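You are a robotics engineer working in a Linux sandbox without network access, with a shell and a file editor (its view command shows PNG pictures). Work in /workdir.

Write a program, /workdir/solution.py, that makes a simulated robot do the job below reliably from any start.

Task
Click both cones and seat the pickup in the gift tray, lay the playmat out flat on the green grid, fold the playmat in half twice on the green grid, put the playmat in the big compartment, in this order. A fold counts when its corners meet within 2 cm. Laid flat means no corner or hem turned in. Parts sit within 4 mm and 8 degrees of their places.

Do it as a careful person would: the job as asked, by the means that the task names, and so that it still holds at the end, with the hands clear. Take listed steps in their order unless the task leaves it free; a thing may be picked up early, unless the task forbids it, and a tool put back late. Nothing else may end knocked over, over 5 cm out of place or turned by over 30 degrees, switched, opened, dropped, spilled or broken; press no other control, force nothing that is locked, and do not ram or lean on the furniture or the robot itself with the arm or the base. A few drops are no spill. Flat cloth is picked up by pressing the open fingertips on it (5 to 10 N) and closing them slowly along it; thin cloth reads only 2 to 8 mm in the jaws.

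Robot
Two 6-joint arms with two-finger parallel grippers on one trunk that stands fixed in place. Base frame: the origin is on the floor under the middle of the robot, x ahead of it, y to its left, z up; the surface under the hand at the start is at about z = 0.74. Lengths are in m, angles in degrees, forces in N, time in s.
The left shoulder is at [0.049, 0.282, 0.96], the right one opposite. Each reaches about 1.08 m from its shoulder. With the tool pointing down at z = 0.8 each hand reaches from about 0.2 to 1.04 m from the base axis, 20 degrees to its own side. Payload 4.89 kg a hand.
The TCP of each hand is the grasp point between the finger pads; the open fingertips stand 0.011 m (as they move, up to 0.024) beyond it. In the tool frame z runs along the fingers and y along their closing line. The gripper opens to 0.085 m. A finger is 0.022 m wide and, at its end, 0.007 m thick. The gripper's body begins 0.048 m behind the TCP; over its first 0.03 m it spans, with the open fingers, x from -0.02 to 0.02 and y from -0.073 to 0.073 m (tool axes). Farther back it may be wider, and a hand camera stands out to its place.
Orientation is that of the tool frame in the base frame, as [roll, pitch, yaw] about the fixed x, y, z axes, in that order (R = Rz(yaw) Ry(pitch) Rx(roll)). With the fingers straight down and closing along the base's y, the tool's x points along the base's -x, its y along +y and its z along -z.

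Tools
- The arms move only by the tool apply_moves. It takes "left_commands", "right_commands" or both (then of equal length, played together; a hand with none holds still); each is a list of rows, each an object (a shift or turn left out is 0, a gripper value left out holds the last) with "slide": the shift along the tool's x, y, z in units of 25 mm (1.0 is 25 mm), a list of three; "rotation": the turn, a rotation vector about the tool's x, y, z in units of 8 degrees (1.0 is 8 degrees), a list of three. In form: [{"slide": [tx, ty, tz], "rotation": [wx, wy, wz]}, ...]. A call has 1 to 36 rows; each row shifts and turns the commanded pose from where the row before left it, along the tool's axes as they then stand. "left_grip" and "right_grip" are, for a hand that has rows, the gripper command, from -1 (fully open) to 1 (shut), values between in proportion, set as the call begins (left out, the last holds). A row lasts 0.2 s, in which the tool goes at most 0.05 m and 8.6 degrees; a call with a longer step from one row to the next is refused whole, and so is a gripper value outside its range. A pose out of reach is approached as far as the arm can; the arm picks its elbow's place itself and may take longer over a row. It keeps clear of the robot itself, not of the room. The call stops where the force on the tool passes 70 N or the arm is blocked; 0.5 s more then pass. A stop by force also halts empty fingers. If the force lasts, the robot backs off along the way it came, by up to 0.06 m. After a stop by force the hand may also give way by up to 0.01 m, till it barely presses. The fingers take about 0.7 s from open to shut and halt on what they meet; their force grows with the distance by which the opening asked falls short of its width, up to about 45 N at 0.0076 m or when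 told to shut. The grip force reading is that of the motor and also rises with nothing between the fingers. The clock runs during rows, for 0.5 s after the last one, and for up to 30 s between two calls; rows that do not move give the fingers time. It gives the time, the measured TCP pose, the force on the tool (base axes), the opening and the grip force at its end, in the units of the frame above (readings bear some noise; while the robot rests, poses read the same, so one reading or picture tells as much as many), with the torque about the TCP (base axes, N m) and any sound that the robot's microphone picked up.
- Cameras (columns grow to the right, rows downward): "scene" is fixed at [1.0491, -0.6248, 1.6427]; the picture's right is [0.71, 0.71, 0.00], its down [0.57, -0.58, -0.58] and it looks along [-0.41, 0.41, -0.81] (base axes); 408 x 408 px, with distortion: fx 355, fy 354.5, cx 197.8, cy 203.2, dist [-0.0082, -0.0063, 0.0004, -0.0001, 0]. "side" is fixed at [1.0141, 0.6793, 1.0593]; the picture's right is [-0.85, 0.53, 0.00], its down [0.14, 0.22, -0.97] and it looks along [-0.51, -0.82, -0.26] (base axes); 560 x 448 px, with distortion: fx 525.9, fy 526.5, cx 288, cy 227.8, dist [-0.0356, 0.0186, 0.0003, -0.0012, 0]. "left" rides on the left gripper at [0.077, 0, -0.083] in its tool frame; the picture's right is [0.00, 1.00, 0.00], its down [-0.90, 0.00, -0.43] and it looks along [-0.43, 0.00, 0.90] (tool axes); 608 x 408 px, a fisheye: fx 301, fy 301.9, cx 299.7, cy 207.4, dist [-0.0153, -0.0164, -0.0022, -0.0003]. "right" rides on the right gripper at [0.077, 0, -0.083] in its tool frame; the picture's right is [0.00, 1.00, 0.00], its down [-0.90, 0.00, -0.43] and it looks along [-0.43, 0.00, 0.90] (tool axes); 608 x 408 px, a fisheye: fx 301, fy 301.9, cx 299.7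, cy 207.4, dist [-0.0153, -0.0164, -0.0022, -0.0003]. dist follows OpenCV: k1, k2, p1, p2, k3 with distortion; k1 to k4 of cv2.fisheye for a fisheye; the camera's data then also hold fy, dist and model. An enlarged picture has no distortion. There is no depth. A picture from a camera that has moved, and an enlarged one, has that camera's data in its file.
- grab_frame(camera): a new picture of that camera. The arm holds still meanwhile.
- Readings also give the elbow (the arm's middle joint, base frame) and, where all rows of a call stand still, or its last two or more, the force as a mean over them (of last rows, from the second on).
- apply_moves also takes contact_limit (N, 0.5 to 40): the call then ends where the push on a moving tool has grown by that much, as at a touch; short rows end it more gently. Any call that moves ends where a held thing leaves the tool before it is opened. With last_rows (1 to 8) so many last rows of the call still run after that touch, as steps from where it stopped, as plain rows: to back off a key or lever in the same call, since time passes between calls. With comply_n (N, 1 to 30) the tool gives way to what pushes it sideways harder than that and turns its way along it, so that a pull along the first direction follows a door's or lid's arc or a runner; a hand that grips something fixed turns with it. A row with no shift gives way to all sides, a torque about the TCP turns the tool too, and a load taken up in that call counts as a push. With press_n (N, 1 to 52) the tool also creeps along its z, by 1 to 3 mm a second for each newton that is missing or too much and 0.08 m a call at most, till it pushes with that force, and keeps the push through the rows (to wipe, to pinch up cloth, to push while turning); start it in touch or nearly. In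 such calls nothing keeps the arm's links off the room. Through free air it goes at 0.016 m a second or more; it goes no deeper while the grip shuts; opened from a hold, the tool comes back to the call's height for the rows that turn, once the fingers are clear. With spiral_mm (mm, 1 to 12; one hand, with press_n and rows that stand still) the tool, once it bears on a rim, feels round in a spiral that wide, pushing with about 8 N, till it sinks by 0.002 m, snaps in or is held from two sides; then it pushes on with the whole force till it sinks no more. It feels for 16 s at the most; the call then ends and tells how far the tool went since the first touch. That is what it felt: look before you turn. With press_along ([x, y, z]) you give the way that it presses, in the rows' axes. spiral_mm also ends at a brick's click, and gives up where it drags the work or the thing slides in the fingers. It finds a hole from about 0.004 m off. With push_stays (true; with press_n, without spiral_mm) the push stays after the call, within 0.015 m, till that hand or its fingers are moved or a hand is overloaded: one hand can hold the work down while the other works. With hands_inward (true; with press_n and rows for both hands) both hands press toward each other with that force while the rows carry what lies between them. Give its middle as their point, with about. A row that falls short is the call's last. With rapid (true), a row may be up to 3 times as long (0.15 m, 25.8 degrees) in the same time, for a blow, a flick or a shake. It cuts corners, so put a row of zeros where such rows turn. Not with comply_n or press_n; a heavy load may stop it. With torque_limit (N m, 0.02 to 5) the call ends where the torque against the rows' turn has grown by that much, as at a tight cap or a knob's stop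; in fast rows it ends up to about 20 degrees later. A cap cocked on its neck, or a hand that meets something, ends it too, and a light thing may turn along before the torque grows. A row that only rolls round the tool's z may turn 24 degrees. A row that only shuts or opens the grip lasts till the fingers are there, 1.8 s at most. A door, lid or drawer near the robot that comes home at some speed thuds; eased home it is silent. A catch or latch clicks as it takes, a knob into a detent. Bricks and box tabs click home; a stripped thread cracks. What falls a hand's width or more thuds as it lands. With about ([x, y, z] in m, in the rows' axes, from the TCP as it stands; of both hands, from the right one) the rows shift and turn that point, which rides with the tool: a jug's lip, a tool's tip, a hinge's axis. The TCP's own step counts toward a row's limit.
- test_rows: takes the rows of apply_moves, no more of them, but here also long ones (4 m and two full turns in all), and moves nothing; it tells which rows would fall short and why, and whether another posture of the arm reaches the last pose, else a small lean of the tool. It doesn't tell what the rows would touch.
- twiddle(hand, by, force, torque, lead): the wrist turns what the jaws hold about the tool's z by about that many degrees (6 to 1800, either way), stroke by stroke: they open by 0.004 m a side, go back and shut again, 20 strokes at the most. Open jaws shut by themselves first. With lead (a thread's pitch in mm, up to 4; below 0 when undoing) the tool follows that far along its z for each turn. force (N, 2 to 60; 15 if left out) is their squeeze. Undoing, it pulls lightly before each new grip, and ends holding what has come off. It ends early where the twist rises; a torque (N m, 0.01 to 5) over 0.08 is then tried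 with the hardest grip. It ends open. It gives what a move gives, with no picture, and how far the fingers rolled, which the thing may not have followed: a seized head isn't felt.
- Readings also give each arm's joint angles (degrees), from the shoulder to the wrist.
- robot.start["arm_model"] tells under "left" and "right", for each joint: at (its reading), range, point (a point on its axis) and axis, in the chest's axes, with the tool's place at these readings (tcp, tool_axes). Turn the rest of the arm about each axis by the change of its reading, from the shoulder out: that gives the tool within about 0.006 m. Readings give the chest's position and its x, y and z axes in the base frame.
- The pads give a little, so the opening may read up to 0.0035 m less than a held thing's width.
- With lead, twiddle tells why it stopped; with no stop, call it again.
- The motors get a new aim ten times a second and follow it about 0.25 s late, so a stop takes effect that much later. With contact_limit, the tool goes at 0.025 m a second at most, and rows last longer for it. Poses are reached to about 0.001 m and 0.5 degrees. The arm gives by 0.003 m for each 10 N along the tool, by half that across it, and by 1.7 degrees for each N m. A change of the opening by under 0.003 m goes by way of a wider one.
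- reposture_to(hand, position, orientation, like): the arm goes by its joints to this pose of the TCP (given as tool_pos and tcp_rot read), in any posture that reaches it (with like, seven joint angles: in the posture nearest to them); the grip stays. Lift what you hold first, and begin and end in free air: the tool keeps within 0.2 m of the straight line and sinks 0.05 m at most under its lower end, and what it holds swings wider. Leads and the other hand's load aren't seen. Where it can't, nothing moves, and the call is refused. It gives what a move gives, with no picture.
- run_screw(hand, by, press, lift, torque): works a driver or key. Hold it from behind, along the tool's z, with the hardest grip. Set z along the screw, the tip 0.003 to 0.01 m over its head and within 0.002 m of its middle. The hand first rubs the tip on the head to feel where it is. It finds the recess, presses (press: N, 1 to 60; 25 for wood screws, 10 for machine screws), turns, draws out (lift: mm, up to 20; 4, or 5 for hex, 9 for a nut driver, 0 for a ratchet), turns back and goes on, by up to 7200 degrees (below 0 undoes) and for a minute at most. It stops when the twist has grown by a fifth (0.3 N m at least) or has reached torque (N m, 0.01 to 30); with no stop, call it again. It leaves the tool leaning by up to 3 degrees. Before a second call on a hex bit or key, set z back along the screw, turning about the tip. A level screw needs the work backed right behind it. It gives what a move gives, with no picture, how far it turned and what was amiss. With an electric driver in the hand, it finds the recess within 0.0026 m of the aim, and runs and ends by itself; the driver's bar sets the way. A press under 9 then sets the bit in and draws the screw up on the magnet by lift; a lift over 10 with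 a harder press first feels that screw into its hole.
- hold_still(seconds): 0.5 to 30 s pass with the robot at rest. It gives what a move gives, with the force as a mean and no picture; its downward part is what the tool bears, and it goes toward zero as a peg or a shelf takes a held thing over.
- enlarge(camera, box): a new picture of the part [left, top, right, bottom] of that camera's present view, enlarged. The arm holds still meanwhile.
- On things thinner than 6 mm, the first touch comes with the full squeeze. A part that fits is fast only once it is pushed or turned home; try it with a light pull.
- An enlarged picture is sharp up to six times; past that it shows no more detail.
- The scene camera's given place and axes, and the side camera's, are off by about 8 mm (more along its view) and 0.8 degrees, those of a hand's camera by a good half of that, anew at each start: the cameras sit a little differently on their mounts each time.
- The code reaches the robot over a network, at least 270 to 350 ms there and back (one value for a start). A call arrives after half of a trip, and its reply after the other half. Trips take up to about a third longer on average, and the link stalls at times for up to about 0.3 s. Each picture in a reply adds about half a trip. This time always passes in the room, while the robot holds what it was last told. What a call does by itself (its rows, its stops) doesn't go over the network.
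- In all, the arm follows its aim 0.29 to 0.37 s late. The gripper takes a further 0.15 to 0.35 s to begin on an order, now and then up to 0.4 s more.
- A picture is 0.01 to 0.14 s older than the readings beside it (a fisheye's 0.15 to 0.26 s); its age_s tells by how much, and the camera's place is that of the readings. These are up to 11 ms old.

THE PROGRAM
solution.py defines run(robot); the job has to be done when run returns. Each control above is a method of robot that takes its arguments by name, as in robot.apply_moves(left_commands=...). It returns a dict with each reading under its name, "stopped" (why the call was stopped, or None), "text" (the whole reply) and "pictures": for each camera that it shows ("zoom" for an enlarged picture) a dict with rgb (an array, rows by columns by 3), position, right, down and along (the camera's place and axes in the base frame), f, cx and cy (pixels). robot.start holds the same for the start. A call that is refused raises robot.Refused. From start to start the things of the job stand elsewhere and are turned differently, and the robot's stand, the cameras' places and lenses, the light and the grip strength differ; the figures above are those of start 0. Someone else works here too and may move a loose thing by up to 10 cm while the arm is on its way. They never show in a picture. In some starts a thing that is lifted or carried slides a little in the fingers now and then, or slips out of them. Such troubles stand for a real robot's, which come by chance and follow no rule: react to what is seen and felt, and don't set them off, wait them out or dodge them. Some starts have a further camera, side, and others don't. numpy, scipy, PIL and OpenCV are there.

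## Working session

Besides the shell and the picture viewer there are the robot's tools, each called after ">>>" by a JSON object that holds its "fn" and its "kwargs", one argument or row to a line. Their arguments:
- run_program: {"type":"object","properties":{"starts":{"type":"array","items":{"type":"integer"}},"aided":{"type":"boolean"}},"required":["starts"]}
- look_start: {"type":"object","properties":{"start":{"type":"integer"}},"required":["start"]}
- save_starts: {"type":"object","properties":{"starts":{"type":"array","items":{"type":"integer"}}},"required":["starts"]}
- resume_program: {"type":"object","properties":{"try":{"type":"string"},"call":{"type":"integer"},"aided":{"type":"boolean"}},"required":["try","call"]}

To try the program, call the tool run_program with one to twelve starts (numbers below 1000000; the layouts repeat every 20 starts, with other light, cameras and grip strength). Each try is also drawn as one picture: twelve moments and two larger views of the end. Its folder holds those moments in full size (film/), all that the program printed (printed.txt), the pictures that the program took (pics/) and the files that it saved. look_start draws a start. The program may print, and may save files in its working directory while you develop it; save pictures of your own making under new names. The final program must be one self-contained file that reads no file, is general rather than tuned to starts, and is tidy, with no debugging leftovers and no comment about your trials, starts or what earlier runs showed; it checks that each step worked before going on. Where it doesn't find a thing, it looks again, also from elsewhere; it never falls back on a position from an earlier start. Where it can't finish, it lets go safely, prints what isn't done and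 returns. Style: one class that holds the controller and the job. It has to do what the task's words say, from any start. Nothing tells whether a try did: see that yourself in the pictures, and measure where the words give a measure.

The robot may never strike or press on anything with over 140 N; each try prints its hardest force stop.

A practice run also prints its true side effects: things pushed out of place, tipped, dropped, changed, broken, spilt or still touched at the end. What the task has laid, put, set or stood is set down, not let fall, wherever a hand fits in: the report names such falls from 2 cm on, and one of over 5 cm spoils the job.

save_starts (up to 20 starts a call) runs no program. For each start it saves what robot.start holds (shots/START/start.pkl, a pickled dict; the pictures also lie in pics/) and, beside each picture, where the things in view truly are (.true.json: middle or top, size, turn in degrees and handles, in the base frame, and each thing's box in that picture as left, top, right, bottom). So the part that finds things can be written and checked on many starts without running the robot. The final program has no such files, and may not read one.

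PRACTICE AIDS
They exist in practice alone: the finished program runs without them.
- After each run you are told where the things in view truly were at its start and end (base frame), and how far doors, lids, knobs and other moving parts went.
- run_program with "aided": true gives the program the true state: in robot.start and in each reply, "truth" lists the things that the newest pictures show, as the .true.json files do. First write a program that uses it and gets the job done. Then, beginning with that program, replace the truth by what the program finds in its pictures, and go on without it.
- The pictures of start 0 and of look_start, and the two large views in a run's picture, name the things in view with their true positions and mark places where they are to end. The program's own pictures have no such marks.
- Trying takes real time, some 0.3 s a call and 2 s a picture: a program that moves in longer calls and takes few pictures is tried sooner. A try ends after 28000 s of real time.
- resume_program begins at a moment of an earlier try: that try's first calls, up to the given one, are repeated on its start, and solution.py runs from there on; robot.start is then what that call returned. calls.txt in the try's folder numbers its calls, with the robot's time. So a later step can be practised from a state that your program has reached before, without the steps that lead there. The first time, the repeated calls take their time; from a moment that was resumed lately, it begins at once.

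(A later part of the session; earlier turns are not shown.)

```bash
cd /workdir; sed -n 290,625p src/f_mat.py
```

```text
        if not self.holds(HANDS) or not self.carry(steps[:2], 0.15, settle=2) or not self.peek('down') or not self.carry(steps[2:-2], 0.15, settle=2) or not self.carry(steps[-2:], 0.06):
            return self.give_up(way)
        self.rest(HANDS, 2, press_n=5)
        for opening in (0.025, PINCH + 0.008):
            self.rest(HANDS, grip=opening, press_n=5)
        pull = {hand: np.r_[V['pull'] * heading(way) + 0.004 * side * heading(way + 90), 0, 0, 0, 0] for hand, (side, _) in grips.items()}
        self.move({hand: [self.aim[hand] + pull[hand]] for hand in HANDS}, speed=0.06, press_n=4)
        self.move({hand: [self.raised(hand, 0.07)] for hand in HANDS}, speed=0.12)
        return True

    def fingertips(self, hand):
        now = self.measured(hand)
        return now[:3] + attitude(now).apply([0, 0, SHUT_TIP])

    def smooth(self, tip, out):
        """Brushes a corner that stands up outward and presses it down."""
        options = []
        for hand, yaw in itertools.product(HANDS, wrap(out + 90, 180) + np.array([0, -180, 180])):
            ends = {hand: pose(tip, TABLE + SHUT_TIP, yaw)}
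            steps = [self.lifted(ends, height, {hand: out}, shift) for shift, height in ((-0.042, 0.04), (-0.042, 0.01), (-0.015, 0.0055), (0.004, 0.003))]
            options.append((self.margin(steps) < 0, norm(steps[-1][hand][4:]), norm(tip - self.base[hand][:2]) + abs(yaw) / 1000, len(options), hand, steps))
        *_, hand, steps = min(options)
        self.travel(steps[0], TABLE + 0.1, grips={hand: 0.006})
        self.press(steps[1:])

    def lay_flat(self):
        """Works on the mat till it lies open on the grid with no corner or hem turned in; gives its chart."""
        done, spreads = [], 0
        while spreads <= V['rounds']:
            chart = self.scan()
            self.note('scan', chart, self.mat_corners(chart) if chart else ())
            self.mark('scan')
            if chart is None or (outside(self.grid, GRID, chart['points'][chart['cloth']]) < 0).mean() < 0.4:
                self.fetch_mat()
                spreads += 1
                continue
            blunt = self.blunt_corners(chart)
            if blunt is not None:
                if done.count('tauten') < 4 and self.tauten(chart):
                    done.append('tauten')
                elif blunt and done.count('smooth') < 1:
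                    done.append('smooth')
                    for corner in blunt:
                        self.ear_shot(corner[0])
                        self.smooth(*corner)
                        self.ear_shot(corner[0])
                else:
                    return chart
                continue
            plan = self.plan_spread(chart)
            require(plan, 'the playmat lies out of reach')
            if norm(plan['pair'][1]['tip'] - plan['pair'][-1]['tip']) < MAT[1] - 0.025 and done.count('open') < 2 and self.open_hem(plan['pair']):
                done.append('open')
                continue
            done, spreads = [], spreads + 1
            if spreads <= V['rounds']:
                self.spread(plan)
        require(False, 'the playmat could not be laid flat')

    # ------------------------------------------------------ folding the playmat

    def halfway(self, chart, way, side, inset):
        """The point that halves the open mat's length along a direction, at this inset from its edge on one side."""
        middle, length = chart['points'][chart['cloth']].mean(0), MAT[0]
        u, v = (turned(chart['rim'] - middle, -way) * [1, side]).T
        runs = np.arange(-length / 2 - 0.04, length / 2 + 0.04, MAP_STEP)
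        edge = np.array([v[np.abs(u - run) < 0.002].max(initial=0) for run in np.clip(runs, 0.04 - length / 2, length / 2 - 0.04)])
        edge = ndimage.gaussian_filter1d(edge, 8)
        line = middle + turned(np.stack([runs, side * (edge - 0.032)], 1), way)
        inside = np.flatnonzero(read(chart, 'cloth', line))
        arc = np.append(0, np.cumsum(norm(np.diff(line, axis=0))))
        point = line[np.abs(arc - (arc[inside[0]] + arc[inside[-1]]) / 2).argmin()]
        return point + side * (0.032 - inset) * heading(way + 90)

    def bow(self, chart, way):
        """How far the middle of the hem that faces this direction stands out beyond its corners."""
        tips = self.tips(chart, way)
        line = (tips[1] + tips[-1]) / 2 + np.arange(-0.04, 0.04, 0.0005)[:, None] * heading(way)
        return read(chart, 'cloth', line).sum() * 0.0005 - 0.04

    def plan_fold(self, chart, shifts):
        """The best way to take the open mat at both ends of its middle line and lay it down doubled, crease to the left."""
        x, y = self.grid[:2]
        hang, along = (MAT[0] - PINCH) / 2, self.box_of(chart)[0][2]
        crease = np.array([x - 0.04, np.clip(-0.06, y - 0.03, y) + MAT[0] / 4 - 0.02])
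        start = crease - (hang + V['drag']) * heading(90)
        for way in sorted((along, along + 180), key=lambda way: -self.bow(chart, way)):
            ends = {side: self.halfway(chart, way, side, 0.02) + shifts.get((side, round(way / 90) % 4), 0) * heading(way) for side in (1, -1)}
            way += wrap(bearing(ends[1] - ends[-1]) - 90 - way)
            final = way + wrap(90 - way)
            if abs(final - way) > 135:
                continue
            middle, half = (ends[1] + ends[-1]) / 2, norm(ends[1] - ends[-1]) / 2
            plans = []
            for grips in self.grip_choices([(middle, way), (start, final), (crease, final)], half):
                goals, last = self.abreast(grips, middle, way, half), self.abreast(grips, crease, final, half + 0.001)
                lift = [self.lifted(goals, 0.6 * hang)] + self.swinging(grips, (middle, start), (way, final), half + 0.001, hang + 0.03)
                lay = self.laying(last, final, hang, V['drag']) + self.landing(last, dict.fromkeys(HANDS, final), LAYER, V['lean'])
                margin = self.margin([goals] + lift + lay)
                if margin > 0:
                    plans.append(((-round(min(margin, 0.01), 3), sum(abs(p[3]) for p in goals.values())),
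                                  {'goals': goals, 'lift': lift, 'lay': lay, 'ends': last, 'way': way, 'grips': grips}))
            if plans:
                self.log('fold plan', round(way), min(plans, key=lambda plan: plan[0])[0])
                return min(plans, key=lambda plan: plan[0])[1]
        return None

    def lopsidedness(self, plan):
        """For each side at which a hand holds up the mat's middle: how much farther the cloth reaches ahead than behind."""
        errors = {}
        for hand, (side, _) in plan['grips'].items():
            pic = self.look(hand)
            runs, insets = np.meshgrid(np.arange(0.05, 0.22, MAP_STEP), np.arange(0, 0.02, 0.002))
            lime = colour(pic, 'lime') & ~pic['hidden']
            errors[side] = 0
            for sense in (1, -1):
                spots = self.fingertips(hand)[:2] + turned(np.stack([sense * runs, -side * insets], -1), plan['way'])
                errors[side] += sense * runs[cleaned(sample(pic, lime, at_height(spots, TABLE + LAYER)) > 0.5, 1)].max(initial=0)
        self.log('lopsided', errors, [self.width(hand) for hand in HANDS])
        return errors

    def lay_back(self, plan):
        """Lets the pinched middle of the mat down again."""
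        self.follow([self.lifted(plan['goals'], 0.004)], speed=0.08)
        self.rest(HANDS, 2, press_n=4)
        self.rest(HANDS, grip=0.05, press_n=4)
        self.move({hand: [self.raised(hand, 0.06)] for hand in HANDS}, speed=0.12)
        self.peek('back')

    def fold_once(self, chart):
        """Lifts the open mat by its middle, so that its halves hang together, and lays it down; tells whether that went through."""
        shifts = {}
        for attempt in range(3):
            plan = self.plan_fold(chart, shifts)
            require(plan, 'the playmat lies out of reach for folding')
            if self.pinch(plan['goals'], 1, 8, V['open1']) and self.carry([self.lifted(plan['goals'], 0.04)], 0.08, settle=3):
                self.peek('tent')
                errors = {side: error for side, error in self.lopsidedness(plan).items() if abs(error) > 0.018}
                if not errors:
                    break
                shifts.update({(side, round(plan['way'] / 90) % 4): math.copysign(0.005, error) for side, error in errors.items()})
            self.lay_back(plan)
            chart = self.lay_flat()
        else:
            return False
        if not (self.carry(plan['lift'], 0.15, settle=3) and self.peek('hang') and self.carry(plan['lay'], 0.1) and self.peek('laid')):
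            return self.give_up(90)
        self.lay_off(plan['ends'], dict.fromkeys(HANDS, 90), LAYER, V['lean'])
        return True

    # -------------------------------------- taking all layers at the table's edge

    def table_edge(self):
        return self.grid[0] - GRID[0] / 2 - GRID_MARGIN

    def steer(self, at, shift, turn, layers):
        """Presses the open fingertips of one hand on the folded mat, and slides and turns it with them."""
        hand, opening = 'right', 0.07
        start = pose(at, TABLE + layers * LAYER + 0.002 + tip_length(opening), 90 * (turn < -90))
        self.travel({hand: self.eased(hand, start + [0, 0, 0.03, 0, 0, 0])}, TABLE + 0.1, grips={hand: opening}, settle=2)
        if self.go(hand, start, speed=0.07):
            self.rest([hand], 2, press_n=7)
            self.go(hand, self.aim[hand] + np.r_[shift, 0, turn, 0, 0], speed=0.05, press_n=7, settle=1)
            self.say('steered', hand)
        self.go(hand, self.raised(hand, 0.06), speed=0.12)

    def draw_to_edge(self, chart, layers, overhang):
        """Slides the folded mat toward the robot till its near end juts out over the table's edge; gives its near and far corners."""
        near, far = self.ends_of(chart)
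        lengths = {side: far[side][0] - near[side][0] for side in near}
        aside = np.clip(-0.15 - near[-1][1], 0, 0.02)
        for attempt in range(3):
            misses = {side: self.table_edge() - overhang - near[side][0] for side in near}
            self.log('misses', misses)
            if max(map(abs, misses.values())) < 0.0035:
                break
            spots = {side: near[side] + (0.048, -0.022 * side) for side in near}
            if layers > 2:
                mean = (misses[1] + misses[-1]) / 2
                self.steer((near[1] + near[-1]) / 2 + (0.065, 0), (mean + math.copysign(0.0015, mean), aside * (attempt == 0)),
                           math.degrees((misses[-1] - misses[1]) / norm(near[1] - near[-1])), layers)
            else:
                self.rub([(spot, spot + (misses[side] + math.copysign(0.0015, misses[side]), aside * (attempt == 0))) for side, spot in spots.items()], 4, layers)
            chart = self.scan(layers)
            require(chart, 'the playmat was lost from view')
            self.note('slid', chart)
            near, far = self.ends_of(chart)
            near = {side: np.array([far[side][0] - lengths[side], tip[1]]) for side, tip in near.items()}
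        return near, far

    def clamp(self, ys, overhang, stances):
        """Lifts the end that juts over the table's edge on the rear fingers, at ys (hand -> y), and shuts the jaws on it.

        stances lists, best first, each hand's lean and splay. Gives the stance taken, or None if the cloth isn't held.
        """
        def at(stance, x, z, opening=0.08):
            return {hand: slanted(np.array([self.table_edge() + x, ys[hand], TABLE + z]), 0, SIDE[hand], *stance[hand], opening) for hand in ys}

        for stance in stances:
            low = min(0.032, 0.08 * math.sin(math.radians(min(lean for lean, _ in stance.values()))) - 0.008 - 0.004 * (len(ys) == 1))
            back = -overhang - 0.016
            steps = [at(stance, x, z) for x, z in ((back - 0.004, 0.1), (back, 0.04), (back, -low), (-0.008, -low), (-0.006, -0.01), (-0.003, 0.004))]
            if self.reachable(steps + [at(stance, -0.003, 0.004, 0)]):
                break
        else:
            require(False, "the table's edge is out of reach")
        self.log('stance', stance, ys)
        self.travel(steps[0], TABLE + 0.1, grips=dict.fromkeys(ys, 0.08))
        if self.follow(steps[1:4], speed=0.1, settle=2) and self.follow(steps[4:], speed=0.05, settle=2):
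            for opening in (0.055, 0.03, 0.014, 0):
                self.follow([at(stance, -0.003, 0.004, opening)], speed=0.04, grips=dict.fromkeys(ys, opening), settle=3)
            for hand in ys: self.say('clamped', hand)
            self.jaw_shots('clamped', ys)
            if self.holds(ys):
                return stance
        self.release(ys, 0.03)
        return None

    def fold_again(self, chart):
        """Clamps the near end of the doubled mat and carries it over onto the far end; tells whether that went through."""
        near, far = self.draw_to_edge(chart, 2, V['over2'])
        insets = {'left': 0.042, 'right': 0.018}
        ys = {hand: near[SIDE[hand]][1] - SIDE[hand] * insets[hand] for hand in HANDS}
        stance = self.clamp(ys, V['over2'], [{'left': (lean + 8, 16 - splay), 'right': (lean, splay)} for lean in (34, 30, 26) for splay in (8, 0, -6)])
        if stance is None:
            return False
        starts = {hand: np.array([self.table_edge() - 0.003, ys[hand]]) for hand in HANDS}
        flaps = {hand: self.table_edge() - near[SIDE[hand]][0] + V['flap'][hand] for hand in HANDS}

        def arc(*stops):
            turn = bearing(far[1] - far[-1]) - 90
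            right = far[-1] + turned((-flaps['right'], insets['right'] + V['inward']), turn)
            ends = {'right': right, 'left': right + turned((flaps['right'] - flaps['left'], ys['left'] - ys['right']), turn)}
            return [{hand: self.eased(hand, slanted(at_height(starts[hand] + run * (ends[hand] - starts[hand]), TABLE + height),
                                                    turn * min(run, 1), SIDE[hand], lean, stance[hand][1])) for hand in HANDS}
                    for run, height, lean in stops]

        k = V['arc']
        for stops in (((0.2, 0.052, 20), (0.42, 0.106 * k, 8), (0.55, 0.125 * k, 0), (0.68, 0.117 * k, -10), (0.84, 0.085 * k, -20)), ((0.94, 0.042, -28),)):
            if not self.carry(arc(*stops), 0.1, settle=2):
                return self.give_up(0)
            chart = self.chart([self.look(hand) for hand in HANDS], TABLE + LAYER)
            self.note('mid', chart)
            seen = self.tips(chart, 0) if chart else far
            self.log('far', {side: ((seen[side] - far[side]) * 1000).round().tolist() for side in far}, far[-1].round(4))
            far = {side: seen[side] if norm(seen[side] - far[side]) < 0.025 else far[side] for side in far}
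        if not self.carry(arc((1, 0.012, -35)), 0.07, settle=2):
            return self.give_up(0)
        self.log('down', {hand: self.fingertips(hand).round(4).tolist() for hand in HANDS}, [self.measured(hand)[5].round() for hand in HANDS], flaps)
        self.peek('down', 'left')
        self.rest(HANDS, grip=0.014)
        self.follow(arc((1.11, 0.05, -35), (1.11, 0.09, -10)), speed=0.08)
        self.peek('free', 'left')
        return True

    def plan_stow(self, at):
        """Poses that take the folded mat, clamped by its crease at this place, to the big compartment, lay it in and leave it."""
        hand, hang = 'right', MAT[1] / 2 - V['over3'] + 0.006

        def held(xy, height, way, lean=0):
            return {hand: self.eased(hand, slanted(at_height(xy, TABLE + height), way, -1, lean))}

        lift = [held(at + (run, 0), height, 0, lean) for run, height, lean in ((0.015, 0.04, 22), (0.05, 0.1, 10), (0.1, hang + 0.02, 0), (0.11, hang + 0.085, 0))]
        plans = []
        for final in self.tray[2] + np.array([0, 90, 180]):
            for way in wrap(final, 180) + np.array([0, -180, 180]):
                sense = -1 if abs(wrap(way - final)) < 90 else 1
                end = self.compartment()[:2] + (hang - MAT[1] / 4 + V['ahead']) * heading(final)
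                start, floor = end - (hang + V['drag3']) * heading(final), TRAY_FLOOR + 0.012
                swing = [held(xy, hang + 0.085, turn) for xy, turn in zip(np.linspace(at + (0.11, 0), start, 7), np.linspace(0, way, 7))][1:]
                lay = [held(end - run * (hang + V['drag3']) * heading(final), floor + rise * hang, way, sense * lean) for run, rise, lean in
                       ((1, 1.05, 0), (0.92, 0.93, 3), (0.55, 0.68, 15), (0.23, 0.38, 28), (0.05, 0.12, 35), (0, 0, 35))]
                leave = [held(end + 0.035 * heading(final), floor + height, way, sense * lean) for height, lean in ((0.045, 35), (0.09, 10))]
                if self.margin(lift + swing + lay + leave) > 0:
                    lean = sense * attitude(lay[-1][hand]).apply([0, 0, 1])[:2] @ heading(way)
                    plans.append((abs(way) / 900 - lean, len(plans), lift + swing, lay, leave, (final, way, sense)))
        return [plan[2:] for plan in sorted(plans)]

    def stow(self, chart):
        """Clamps the folded mat by its last crease and lays it in the big compartment; tells whether that went through."""
        hand = 'right'
        if V['twist']:
            middle = self.box_of(chart)[0][:2]
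            self.steer(middle, (self.table_edge() + 0.13 - middle[0], 0), -180, 4)
            chart = self.scan(4)
            self.note('twisted', chart)
        near, _ = self.draw_to_edge(chart, 4, V['over3'])
        at = np.array([self.table_edge() - 0.003, (near[1][1] + near[-1][1]) / 2 + V['offset']])
        self.go('left', *self.route('left', self.parking('left')))
        plan = next((plan for plan in self.plan_stow(at) if self.reachable(plan[0] + plan[1] + plan[2])), None)
        require(plan, 'the big compartment is out of reach')
        bring, lay, leave, info = plan
        self.log('stow plan', info)
        if not self.clamp({hand: at[1]}, V['over3'], [{hand: (lean, splay)} for lean in (42, 36, 30) for splay in (0, -10)]):
            return False
        if not (self.carry(bring[:4], 0.12, settle=2) and self.peek('carried') and self.carry(bring[4:], 0.14, settle=3) and self.peek('over')
                and self.carry(lay, 0.09, settle=1) and self.peek('laid', hand)):
            return self.give_up(180)
        self.rest([hand], grip=0.022)
        self.follow(leave, speed=0.08)
        return True

    # ------------------------------------------------------------ the gift tray

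    def slide_tray(self, by):
        """Clamps a wall of the big compartment and slides the gift tray over the table."""
        hand = 'right'
        for attempt in range(3):
            walls = [((0, (TRAY[1] - TRAY_WALL) / 2), 0), *[((side * (TRAY[0] - TRAY_WALL) / 2, COMPARTMENT_Y), 90) for side in (1, -1)]]
            local, turn = min(walls, key=lambda wall: abs(wrap(self.tray[2] + wall[1], 180)) + 100 * self.in_tray(wall[0])[1])
            goal = pose(self.in_tray(local), TABLE + 0.018 + SHUT_TIP, wrap(self.tray[2] + turn, 180))
            self.hover(hand, goal, goal[3], TABLE + 0.085, 0.03)
            self.go(hand, goal, contact_limit=4, settle=1)
            if not self.reading['stopped']:
                self.rest([hand], grip=0)
                self.say('wall', hand)
                if self.holds([hand]):
                    before = self.measured(hand)
                    self.go(hand, before + np.r_[by, 0, 0, 0, 0], speed=0.1, settle=2)
                    self.say('slid', hand)
                    self.tray[:2] += self.measured(hand)[:2] - before[:2]
                    self.let_go(hand, 0.025)
                    return
            self.let_go(hand, 0.03)
            self.renew_tray(hand)
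        require(False, 'the gift tray could not be slid')

    def clear_grid(self):
        """Slides the gift tray off the grid if it stands in the playmat's way."""
        overlap = rectangle(self.tray, TRAY)[:, 1].max() - (self.grid[1] - GRID[1] / 2)
        if overlap > 0.015:
            self.slide_tray((0, -overlap - 0.015))
```

```bash
cd /workdir; cat dev/tail.py dev/draw.py dev/e40.py; cat dev/mock.py; cat dev/e39.py
```

```text
    # ---- dev only
    def log(self, *a):
        print(round(self.reading['clock'], 1), *a)

    def say(self, tag, h):
        l = self.reading
        extra = [x for x in l['text'].split('\n') if not x.startswith(('left', 'right', 'clock', 'chest'))]
        print(round(l['clock'], 1), tag, h, self.measured(h).round(4).tolist(), 'F', l[h + '_force'], 'w', l[h + '_gripper_width'], 'gf', l[h + '_grip_force'], extra)

    def peek(self, tag, near=None):
        _peeks[0] += 1
        if PEEK and near:
            _peeks[0] -= 1
            c = closeup(self, tag, self.fingertips(near) * [1, 1, 0] + [0, -0.04, TABLE + 0.02], 60 if 'side' in CAMS else 40, 'side' if 'side' in CAMS else 'scene')
            if c is not None: print(round(self.reading['clock'], 1), tag, (c - [0, 0, TABLE]).round(3).tolist())
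        elif PEEK and 'side' in CAMS:
            c = snap(self, f'{_peeks[0]:02d}_{tag}', 'side', [110, 90, 430, 410])
        elif PEEK:
            c = snap(self, f'{_peeks[0]:02d}_{tag}', 'scene', [80, 70, 330, 320])
        else:
            return True
        if c is not None: print('     gaps', gaps(c))
        return True

    def ear_shot(self, tip):
        c = closeup(self, 'ear', at_height(tip, TABLE), 20, 'side' if 'side' in CAMS else 'scene') if PEEK else None
        if c is not None: truth(self, 'ear')

    def jaw_shots(self, tag, hands):
        for h in hands if PEEK else ():
            _peeks[0] += 1
            pic = self.zoom(h, self.fingertips(h), 0.055)
            cv2.imwrite(f'x_{_peeks[0]:02d}_{tag}_{h}.png', (pic['rgb'][..., ::-1] * 255).astype(np.uint8))

    def mark(self, name, **extra):
        _marks[name] = _marks.get(name, -1) + 1
        self.extra = extra
        save_state(self, f'{name}{_marks[name]}' if name == 'scan' else name)

    def note(self, tag, chart, corners=(), marks=()):
        _peeks[0] += 1
        c = truth(self, tag)
        if c is not None: print('     gaps', gaps(c))
        if chart is None: return
        im = draw(chart, corners, None, marks)
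        if c is not None:
            for k, p in enumerate(c):
                q = (p[:2] - chart['points'][0, 0]) / MAP_STEP
                at = (int(im.shape[1] - 1 - round(q[1])), int(im.shape[0] - 1 - round(q[0])))
                cv2.circle(im, at, 2, (0, 0, 0), -1); cv2.putText(im, 'ABCD'[k], (at[0] + 5, at[1]), 0, 0.4, (0, 0, 0))
        cv2.imwrite(f'x_{_peeks[0]:02d}_{tag}.png', im[50:-50, 50:-50])

_peeks = [0]
_marks = {}
PEEK = True
CAMS = ['side']
import pickle as _pk
np.set_printoptions(suppress=True, linewidth=200)
_dev = GiftSetPacker.develop
_count = [0]
def _develop(self, hand, raw):
    _count[0] += 1
    _pk.dump({'hand': hand, 'raw': raw, 'reading': {k: v for k, v in self.reading.items() if k != 'pictures'},
              'state': {k: v for k, v in vars(self).items() if k not in ('robot', 'reading', 'first')}}, open(f'p{_count[0]:03d}.pkl', 'wb'))
    self.pic_no = _count[0]
    return _dev(self, hand, raw)
GiftSetPacker.develop = _develop

_truth = {}
class _Spy:
    def __init__(self, robot):
        self._r = robot
        self.start, self.Refused = robot.start, robot.Refused
        self.n = 0
    def __getattr__(self, name):
        f = getattr(self._r, name)
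        def call(**kw):
            r = f(**kw)
            self.n += 1
            for t in r.get('truth') or []:
                _truth[t['name']] = t
            return r
        return call

def truth(j, tag=''):
    t = _truth.get('playmat')
    if t:
        print(round(j.reading['clock'], 1), 'call', j.robot.n, 'pic', _count[0], tag, 'TRUE', ((np.array(t['own_corners']) - [0, 0, TABLE]) * 1000).round().astype(int).tolist(), t.get('lies_open'))
        return np.array(t['own_corners'])

def top(j, name, hand='right'):
    x, y = j.grid[:2]
    j.travel({hand: pose((x - 0.08, y), TABLE + 0.33)}, settle=1, grips={hand: OPEN})
    pic = j.zoom(hand, at_height((x, y), TABLE), 0.25)
    cv2.imwrite(f'x_{name}.png', (pic['rgb'][..., ::-1] * 255).astype(np.uint8))
    return truth(j, name)

def snap(j, name, cam='side', box=None):
    rep = j.robot.grab_frame(camera=cam) if box is None else j.robot.enlarge(camera=cam, box=box)
    cv2.imwrite(f'x_{name}.png', rep['pictures'][cam if box is None else 'zoom']['rgb'][..., ::-1])
    return truth(j, name)

def pinch(j, goals, opening, force=7, steps=None, tag='pinch'):
    hands = list(goals)
    z = TABLE + tip_length(opening)
    j.travel({h: pose(g[:2], z + 0.012, g[2]) for h, g in goals.items()}, grips=dict.fromkeys(hands, opening), settle=1)
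    for h in hands:
        j.go(h, j.raised(h, -0.012), speed=0.05)
        j.rest([h], 3, press_n=force)
        j.say(tag + ' pressed', h)
        for w in steps or (0,):
            j.rest([h], 2, grip=w, press_n=force)
        j.say(tag + ' shut', h)

def pinch2(j, goals, opening, force=7, tag='pinch'):
    hands = list(goals)
    z = TABLE + tip_length(opening)
    j.travel({h: pose(g[:2], z + 0.012, g[2]) for h, g in goals.items()}, grips=dict.fromkeys(hands, opening), settle=1)
    j.move({h: [j.raised(h, -0.011)] for h in hands}, speed=0.05, press_n=force, settle=2)
    for h in hands: j.say(tag + ' pressed', h)
    j.rest(hands, 1, grip=0, press_n=force)
    for h in hands: j.say(tag + ' shut', h)

def top(j, name, hand=None):
    x, y = j.grid[:2]
    pics = j.sweep([(x - 0.05, y + 0.15, y - 0.15, TABLE + 0.33, 0)])
    pts = at_height(lattice(j.grid, (0.56, 0.6), 0.001), TABLE + 0.002)
    ims = [sample(p, p['rgb'], pts) for p in pics]
    cost = [sample(p, p['hidden'], pts) * 5 + (np.abs(project(p, pts) - p['centre']) > p['centre'] - 8).any(-1) * 5 + norm(pts - p['position']) for p in pics]
    im = np.where((cost[0] < cost[1])[..., None], *ims)
    im = (im[::-1, ::-1, ::-1] * 255).astype(np.uint8).copy()
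    c = truth(j, name)
    if c is not None:
        for k, p in enumerate(turned(c[:, :2] - j.grid[:2], -j.grid[2])):
            at = (int(round(300 - p[1] * 1000)), int(round(280 - p[0] * 1000)))
            cv2.circle(im, at, 4, (255, 0, 255), 1); cv2.putText(im, 'ABCD'[k], (at[0] + 5, at[1]), 0, 0.4, (255, 0, 255))
    cv2.imwrite(f'x_{name}.png', im)
    return c

def corner_shots(j, corners, tag, z=0.12):
    x, y = j.grid[:2]
    for k, c in enumerate(corners):
        h = 'left' if c[1] > y else 'right'
        j.hover(h, c[:2], 0, TABLE + z)
        pic = j.zoom(h, at_height(c, TABLE), 0.05)
        cv2.imwrite(f'x_{tag}{k}.png', (pic['rgb'][..., ::-1] * 255).astype(np.uint8))

def pair(centre, way, half, z, yaws):
    return {h: pose(np.asarray(centre) + SIDE[h] * half * heading(way + 90), TABLE + z, yaws[h] + way) for h in HANDS}

def go2(j, *ps, **kw):
    ok = j.move({h: [p[h] for p in ps] for h in HANDS}, **kw)
    if not ok: print('NOT ok', j.reading['stopped'], j.measured('left').round(3), j.measured('right').round(3))

def gaps(c):
    return {a + b: round(float(norm(c['ABCD'.index(a)] - c['ABCD'.index(b)])) * 1000) for a, b in itertools.combinations('ABCD', 2)}

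V = dict(twist=0, over2=0.02, over3=0.026, flap={'left': 0.0, 'right': -0.009}, inward=0.002, arc=1, ahead=0.01, drag3=0.03, third=0, across=0, tow=0.08, scrape=1, insetC=0.01, open1=0.038, open2=0.044, first=0.015, iron='wipe', wipe=3, splayN=8, insetN=0.012, force2=12, tilt=18, align=0, lean=40, depth=0.04, inset=0.024, back=0.012, tip=20, pull=0.04, rounds=3, border=0.055, inset1=0.024, inset2=0.023, bias1=0, bias2=0, drag=0.04, offset=0, depth3=0.02)
import os as _os, time as _time
def save_state(j, name):
    _pk.dump({k: v for k, v in vars(j).items() if k not in ('robot', 'reading', 'room')}, open(f'state_{name}.pkl', 'wb'))
    print('STATE', name, 'call', j.robot.n, 'clock', j.reading['clock'], 'wall', round(_time.time() - _t0))
_t0 = _time.time()
import sys as _sys, traceback as _tb
RUN, START = [int(x) for x in _os.path.basename(_os.getcwd()).split('_start')] if '_start' in _os.getcwd() else (0, 0)
def logged(f):
    def run(robot):
        out, _sys.stdout = _sys.stdout, open('log.txt', 'w', buffering=1)
        try:
            f(_Spy(robot))
        except Exception:
            _tb.print_exc(file=_sys.stdout); print('EXC', _tb.format_exc().splitlines()[-1], file=out)
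        print('wall', round(_time.time() - _t0), _time.ctime())
        _sys.stdout = out
    return run
def restored(robot, run, name):
    j = GiftSetPacker.__new__(GiftSetPacker)
    vars(j).update(_pk.load(open(f'/workdir/runs/{run:03d}_start{START}/state_{name}.pkl', 'rb')))
    j.robot, j.reading = robot, robot.start
    return j

def closeup(j, name, point, half=45, cam='side'):
    c = CAM0[cam]
    d = np.asarray(point, float) - c['position']
    u, v = c['cx'] + c['f'] * (d @ c['right']) / (d @ c['along']), c['cy'] + c['f'] * (d @ c['down']) / (d @ c['along'])
    h, w = c['rgb'].shape[:2]
    u, v = np.clip(u, half, w - half), np.clip(v, half, h - half)
    _peeks[0] += 1
    rep = j.robot.enlarge(camera=cam, box=[int(u - half), int(v - half), int(u + half), int(v + half)])
    cv2.imwrite(f'x_{_peeks[0]:02d}_{name}.png', rep['pictures']['zoom']['rgb'][..., ::-1])
    return np.array(_truth['playmat']['own_corners']) if 'playmat' in _truth else None
CAM0 = {}
def fingertips(j, h):
    p = j.measured(h)
    return p[:3] + attitude(p).apply([0, 0, tip_length(j.width(h))])
def draw(chart, corners=(), fit=None, marks=(), lines=()):
    im = (chart['rgb'][..., ::-1] * 255).astype(np.uint8).copy()
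    im[chart['cloth'] & ~shrunk(chart['cloth'], 1)] = (0, 0, 255)
    im[~chart['seen']] //= 3
    def px(p):
        q = (np.asarray(p)[:2] - chart['points'][0, 0]) / MAP_STEP
        return int(round(q[1])), int(round(q[0]))
    for c in corners:
        for w, col in zip(c['ways'], ((255, 0, 0), (0, 255, 255))):
            cv2.line(im, px(c['tip']), px(c['tip'] + 0.03 * heading(w)), col, 1)
        cv2.circle(im, px(c['tip']), 4, (255, 255, 255), 1)
    if fit is not None:
        r = fit[0] + rectangle(np.zeros(3), MAT) @ fit[1]
        for a, b in zip(r, np.roll(r, 1, 0)): cv2.line(im, px(a), px(b), (255, 255, 255), 1)
    for p in marks: cv2.circle(im, px(p), 3, (255, 0, 255), 1)
    for a, b in lines: cv2.line(im, px(a), px(b), (255, 0, 255), 1)
    return im[::-1, ::-1].copy()
ORDER = [20, 22, 23, 24, 26, 27, 28, 29, 33, 36, 38, 39]

def finish(j):
    if norm(j.home[:2] - j.tray[:2]) > 0.02:
        j.slide_tray(j.home[:2] - j.tray[:2])
    j.travel({'right': j.within_reach('right', pose(j.in_tray((0, 0.02)) - [0.05, 0], TABLE + 0.26))}, settle=1, grips={'right': OPEN})
    pic = j.zoom('right', at_height(j.in_tray((0, 0.02)), TABLE), 0.19)
    cv2.imwrite('x_99_end.png', (pic['rgb'][..., ::-1] * 255).astype(np.uint8))
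    c = truth(j, 'end')
    print('END gaps', gaps(c), 'in tray', turned(c[:, :2] - j.tray[:2], -j.tray[2]).round(3).tolist())

@logged
def run(robot):
    global CAMS, PEEK
    CAMS = list(robot.start['pictures'])
    CAM0.update(robot.start['pictures'])
    n = ORDER.index(START)
    var = [dict(twist=0, over3=0.034, offset=-0.015), dict(twist=1, over3=0.022, offset=0.015), dict(twist=0, over3=0.044, offset=-0.015), dict(twist=1, over3=0.028, offset=0.015)][n % 4]
    V.update(var)
    print('VARIANT', var)
    j = GiftSetPacker(robot)
    try:
        j.pack_parts()
    except RuntimeError as e:
        print('RIGID FAILED', e)
    save_state(j, 'rigid')
    j.home = j.tray.copy()
    j.clear_grid()
    j.note_clutter()
    j.fetch_mat()
    ch = j.lay_flat()
    truth(j, 'flat')
    if not j.fold_once(ch):
        print('FOLD FAILED'); return
    ch = j.scan(2)
    j.note('fold1', ch); j.mark('fold1')
    if not j.fold_again(ch):
        print('FOLD 2 FAILED'); return
    ch = j.scan(4)
    j.note('fold2', ch); j.mark('fold2')
    print('STOW', j.stow(ch))
    finish(j)
"""Dry run of cloth code: kinematic robot, stored charts."""
import sys, re, time, pickle, os
os.makedirs('/tmp/mock', exist_ok=True)
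src = open('/workdir/solution.py').read()
exec(src)
PEEK = False
def stored(run, tag, k):
    m = list(re.finditer(r'pic (\d+) ' + tag, open(f'/workdir/runs/{run}/log.txt').read()))[k]
    n = int(m.group(1)); pics = []
    for i in (n - 1, n):
        d = pickle.load(open(f'/workdir/runs/{run}/p{i:03d}.pkl', 'rb'))
        j = GiftSetPacker.__new__(GiftSetPacker); vars(j).update(d['state']); j.reading = d['reading']
        pics.append(_dev(j, d['hand'], d['raw']))
    if getattr(j, 'clutter', None) is None: j.clutter = np.zeros((661, 701), bool)
    return j, j.chart(pics, TABLE + 0.002)
class Mock:
    Refused = RuntimeError
    def __init__(self, j):
        self.n = 0; self.r = dict(j.reading)
        self.p = {h: (j.aim[h][:3].copy(), attitude(j.aim[h])) for h in HANDS}
    def test_rows(self, **kw):
        return {'text': ''}
    def apply_moves(self, **kw):
        self.n += 1
        for h in HANDS:
            rows = kw.get(h + '_commands')
            if not rows: continue
            assert len(rows) <= 36
            p, R = self.p[h]
            for row in rows:
                assert norm(np.array(row['slide'])) * 0.025 <= 0.05 and norm(np.array(row['rotation'])) * 8 <= 8.6, row
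                p = p + R.apply(np.array(row['slide']) * 0.025); R = R * Rotation.from_rotvec(np.array(row['rotation']) * 8, degrees=True)
            stop = None
            self.p[h] = p, R
            self.r[h + '_tool_pos'] = p.tolist(); self.r[h + '_tcp_rot'] = R.as_euler('xyz', degrees=True).tolist()
            if h + '_grip' in kw: self.r[h + '_gripper_width'] = max((1 - kw[h + '_grip']) / 2 * OPEN, 0.0025)
        self.r.update(clock=self.r['clock'] + 0.2 * len(rows or kw.get('left_commands')) + 0.9, stopped=None, text='')
        return dict(self.r)
def mocked(j):
    j.robot = Mock(j); return j
os.chdir('/tmp/mock')
def finish(j):
    if norm(j.home[:2] - j.tray[:2]) > 0.02:
        j.slide_tray(j.home[:2] - j.tray[:2])
    j.travel({'right': j.within_reach('right', pose(j.in_tray((0, 0.02)) - [0.05, 0], TABLE + 0.26))}, settle=1, grips={'right': OPEN})
    pic = j.zoom('right', at_height(j.in_tray((0, 0.02)), TABLE), 0.19)
    cv2.imwrite('x_99_end.png', (pic['rgb'][..., ::-1] * 255).astype(np.uint8))
    c = truth(j, 'end')
    print('END gaps', gaps(c), 'in tray', turned(c[:, :2] - j.tray[:2], -j.tray[2]).round(3).tolist())

@logged
def run(robot):
    j = restored(robot, 41, 'fold1')
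    CAM0['side'] = robot.grab_frame(camera='side')['pictures']['side']
    print(j.fold_again(j.scan(2)))
    ch = j.scan(4); j.note('fold2', ch); j.mark('fold2')
    print(j.ends_of(ch))
    print(j.stow(ch))
    finish(j)
```

```bash
cd /workdir; ls -t dev | head -20; cat dev/t26.py; cat dev/a53.py
```

```text
e_matview_047.txt
f_mat_047.txt
t26.py
t25.py
a53.py
t24.py
e40.py
tail.py
a52.py
t51.py
e39.py
mock.py
f_mat_041.txt
e38.py
edge.py
e37.py
e36.py
t50.py
a51.py
a50.py
exec(open('/workdir/dev/mock.py').read())
import glob, ast
def true(run, tag):
    m = re.search(tag + r' TRUE (\[\[.*\]\])', open(f'/workdir/runs/{run}/log.txt').read())
    c = np.array(ast.literal_eval(m.group(1)), float)
    return c, sorted(round(norm(c[a] - c[b])) for a, b in itertools.combinations(range(4), 2))
for tag, runs in (('fold1', '04[17]'), ('fold2', '04[17]')):
  for d in sorted(glob.glob(f'/workdir/runs/{runs}_start*')):
    run = d.split('/')[-1]
    try: j, ch = stored(run, tag, 0)
    except Exception as e: continue
    c, g = true(run, tag)
    near, far = j.ends_of(ch)
    f, size = j.box_of(ch)
    r = lambda v: np.round(np.array(v) * 1000).astype(int).tolist()
    print(run, tag, g[:2] if tag == 'fold1' else g[-1], 'box', r(size), 'area', round(ch['cloth'].sum() * 1e-6 / MAT.prod(), 3), 'len R,L', r([norm(far[s] - near[s]) for s in (-1, 1)]), 'wid n,f', r([norm(e[1] - e[-1]) for e in (near, far)]),
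          'border n,f', r([read(ch, 'border', e[-1]) for e in (near, far)]))
import sys, re, glob, ast, numpy as np, itertools
keys = sys.argv[2].split(',')
for f in sorted(glob.glob(f'runs/{int(sys.argv[1]):03d}_start*/log.txt')):
    out = []
    for l in open(f):
        m = re.search(r'(\w+) TRUE (\[\[.*\]\])', l)
        if m and m.group(1).split('_')[-1] in keys:
            c = np.array(ast.literal_eval(m.group(2)), float)
            g = sorted(round(np.linalg.norm(c[a] - c[b])) for a, b in itertools.combinations(range(4), 2))
            tag = m.group(1).split('_')[-1]
            out.append(f'{tag} {g[-1]}' if g[-1] < 150 else f'{tag} {g[:2]}' if g[0] < 150 else f'{tag} d{round(np.linalg.norm(c[0]-c[2])-np.linalg.norm(c[1]-c[3]))}')
        elif 'VARIANT' in l: out.append(l[8:].strip().replace("'", ''))
        elif ' clamped ' in l: out.append('w%.1f' % (1000 * float(re.search(r' w (\S+)', l).group(1))))
        elif re.search('GIVE UP|FAILED|Error|SLIP|blocked|SHORT', l): out.append('!' + l.strip()[:60])
        elif 'spread plan' in l: out.append('S')
        elif 'lopsided' in l: out.append('L' + ','.join(str(round(float(x) * 1000)) for x in re.findall(r'float64\((\S+?)\)', l)))
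    print(f.split('/')[1][4:], ' '.join(out))
```

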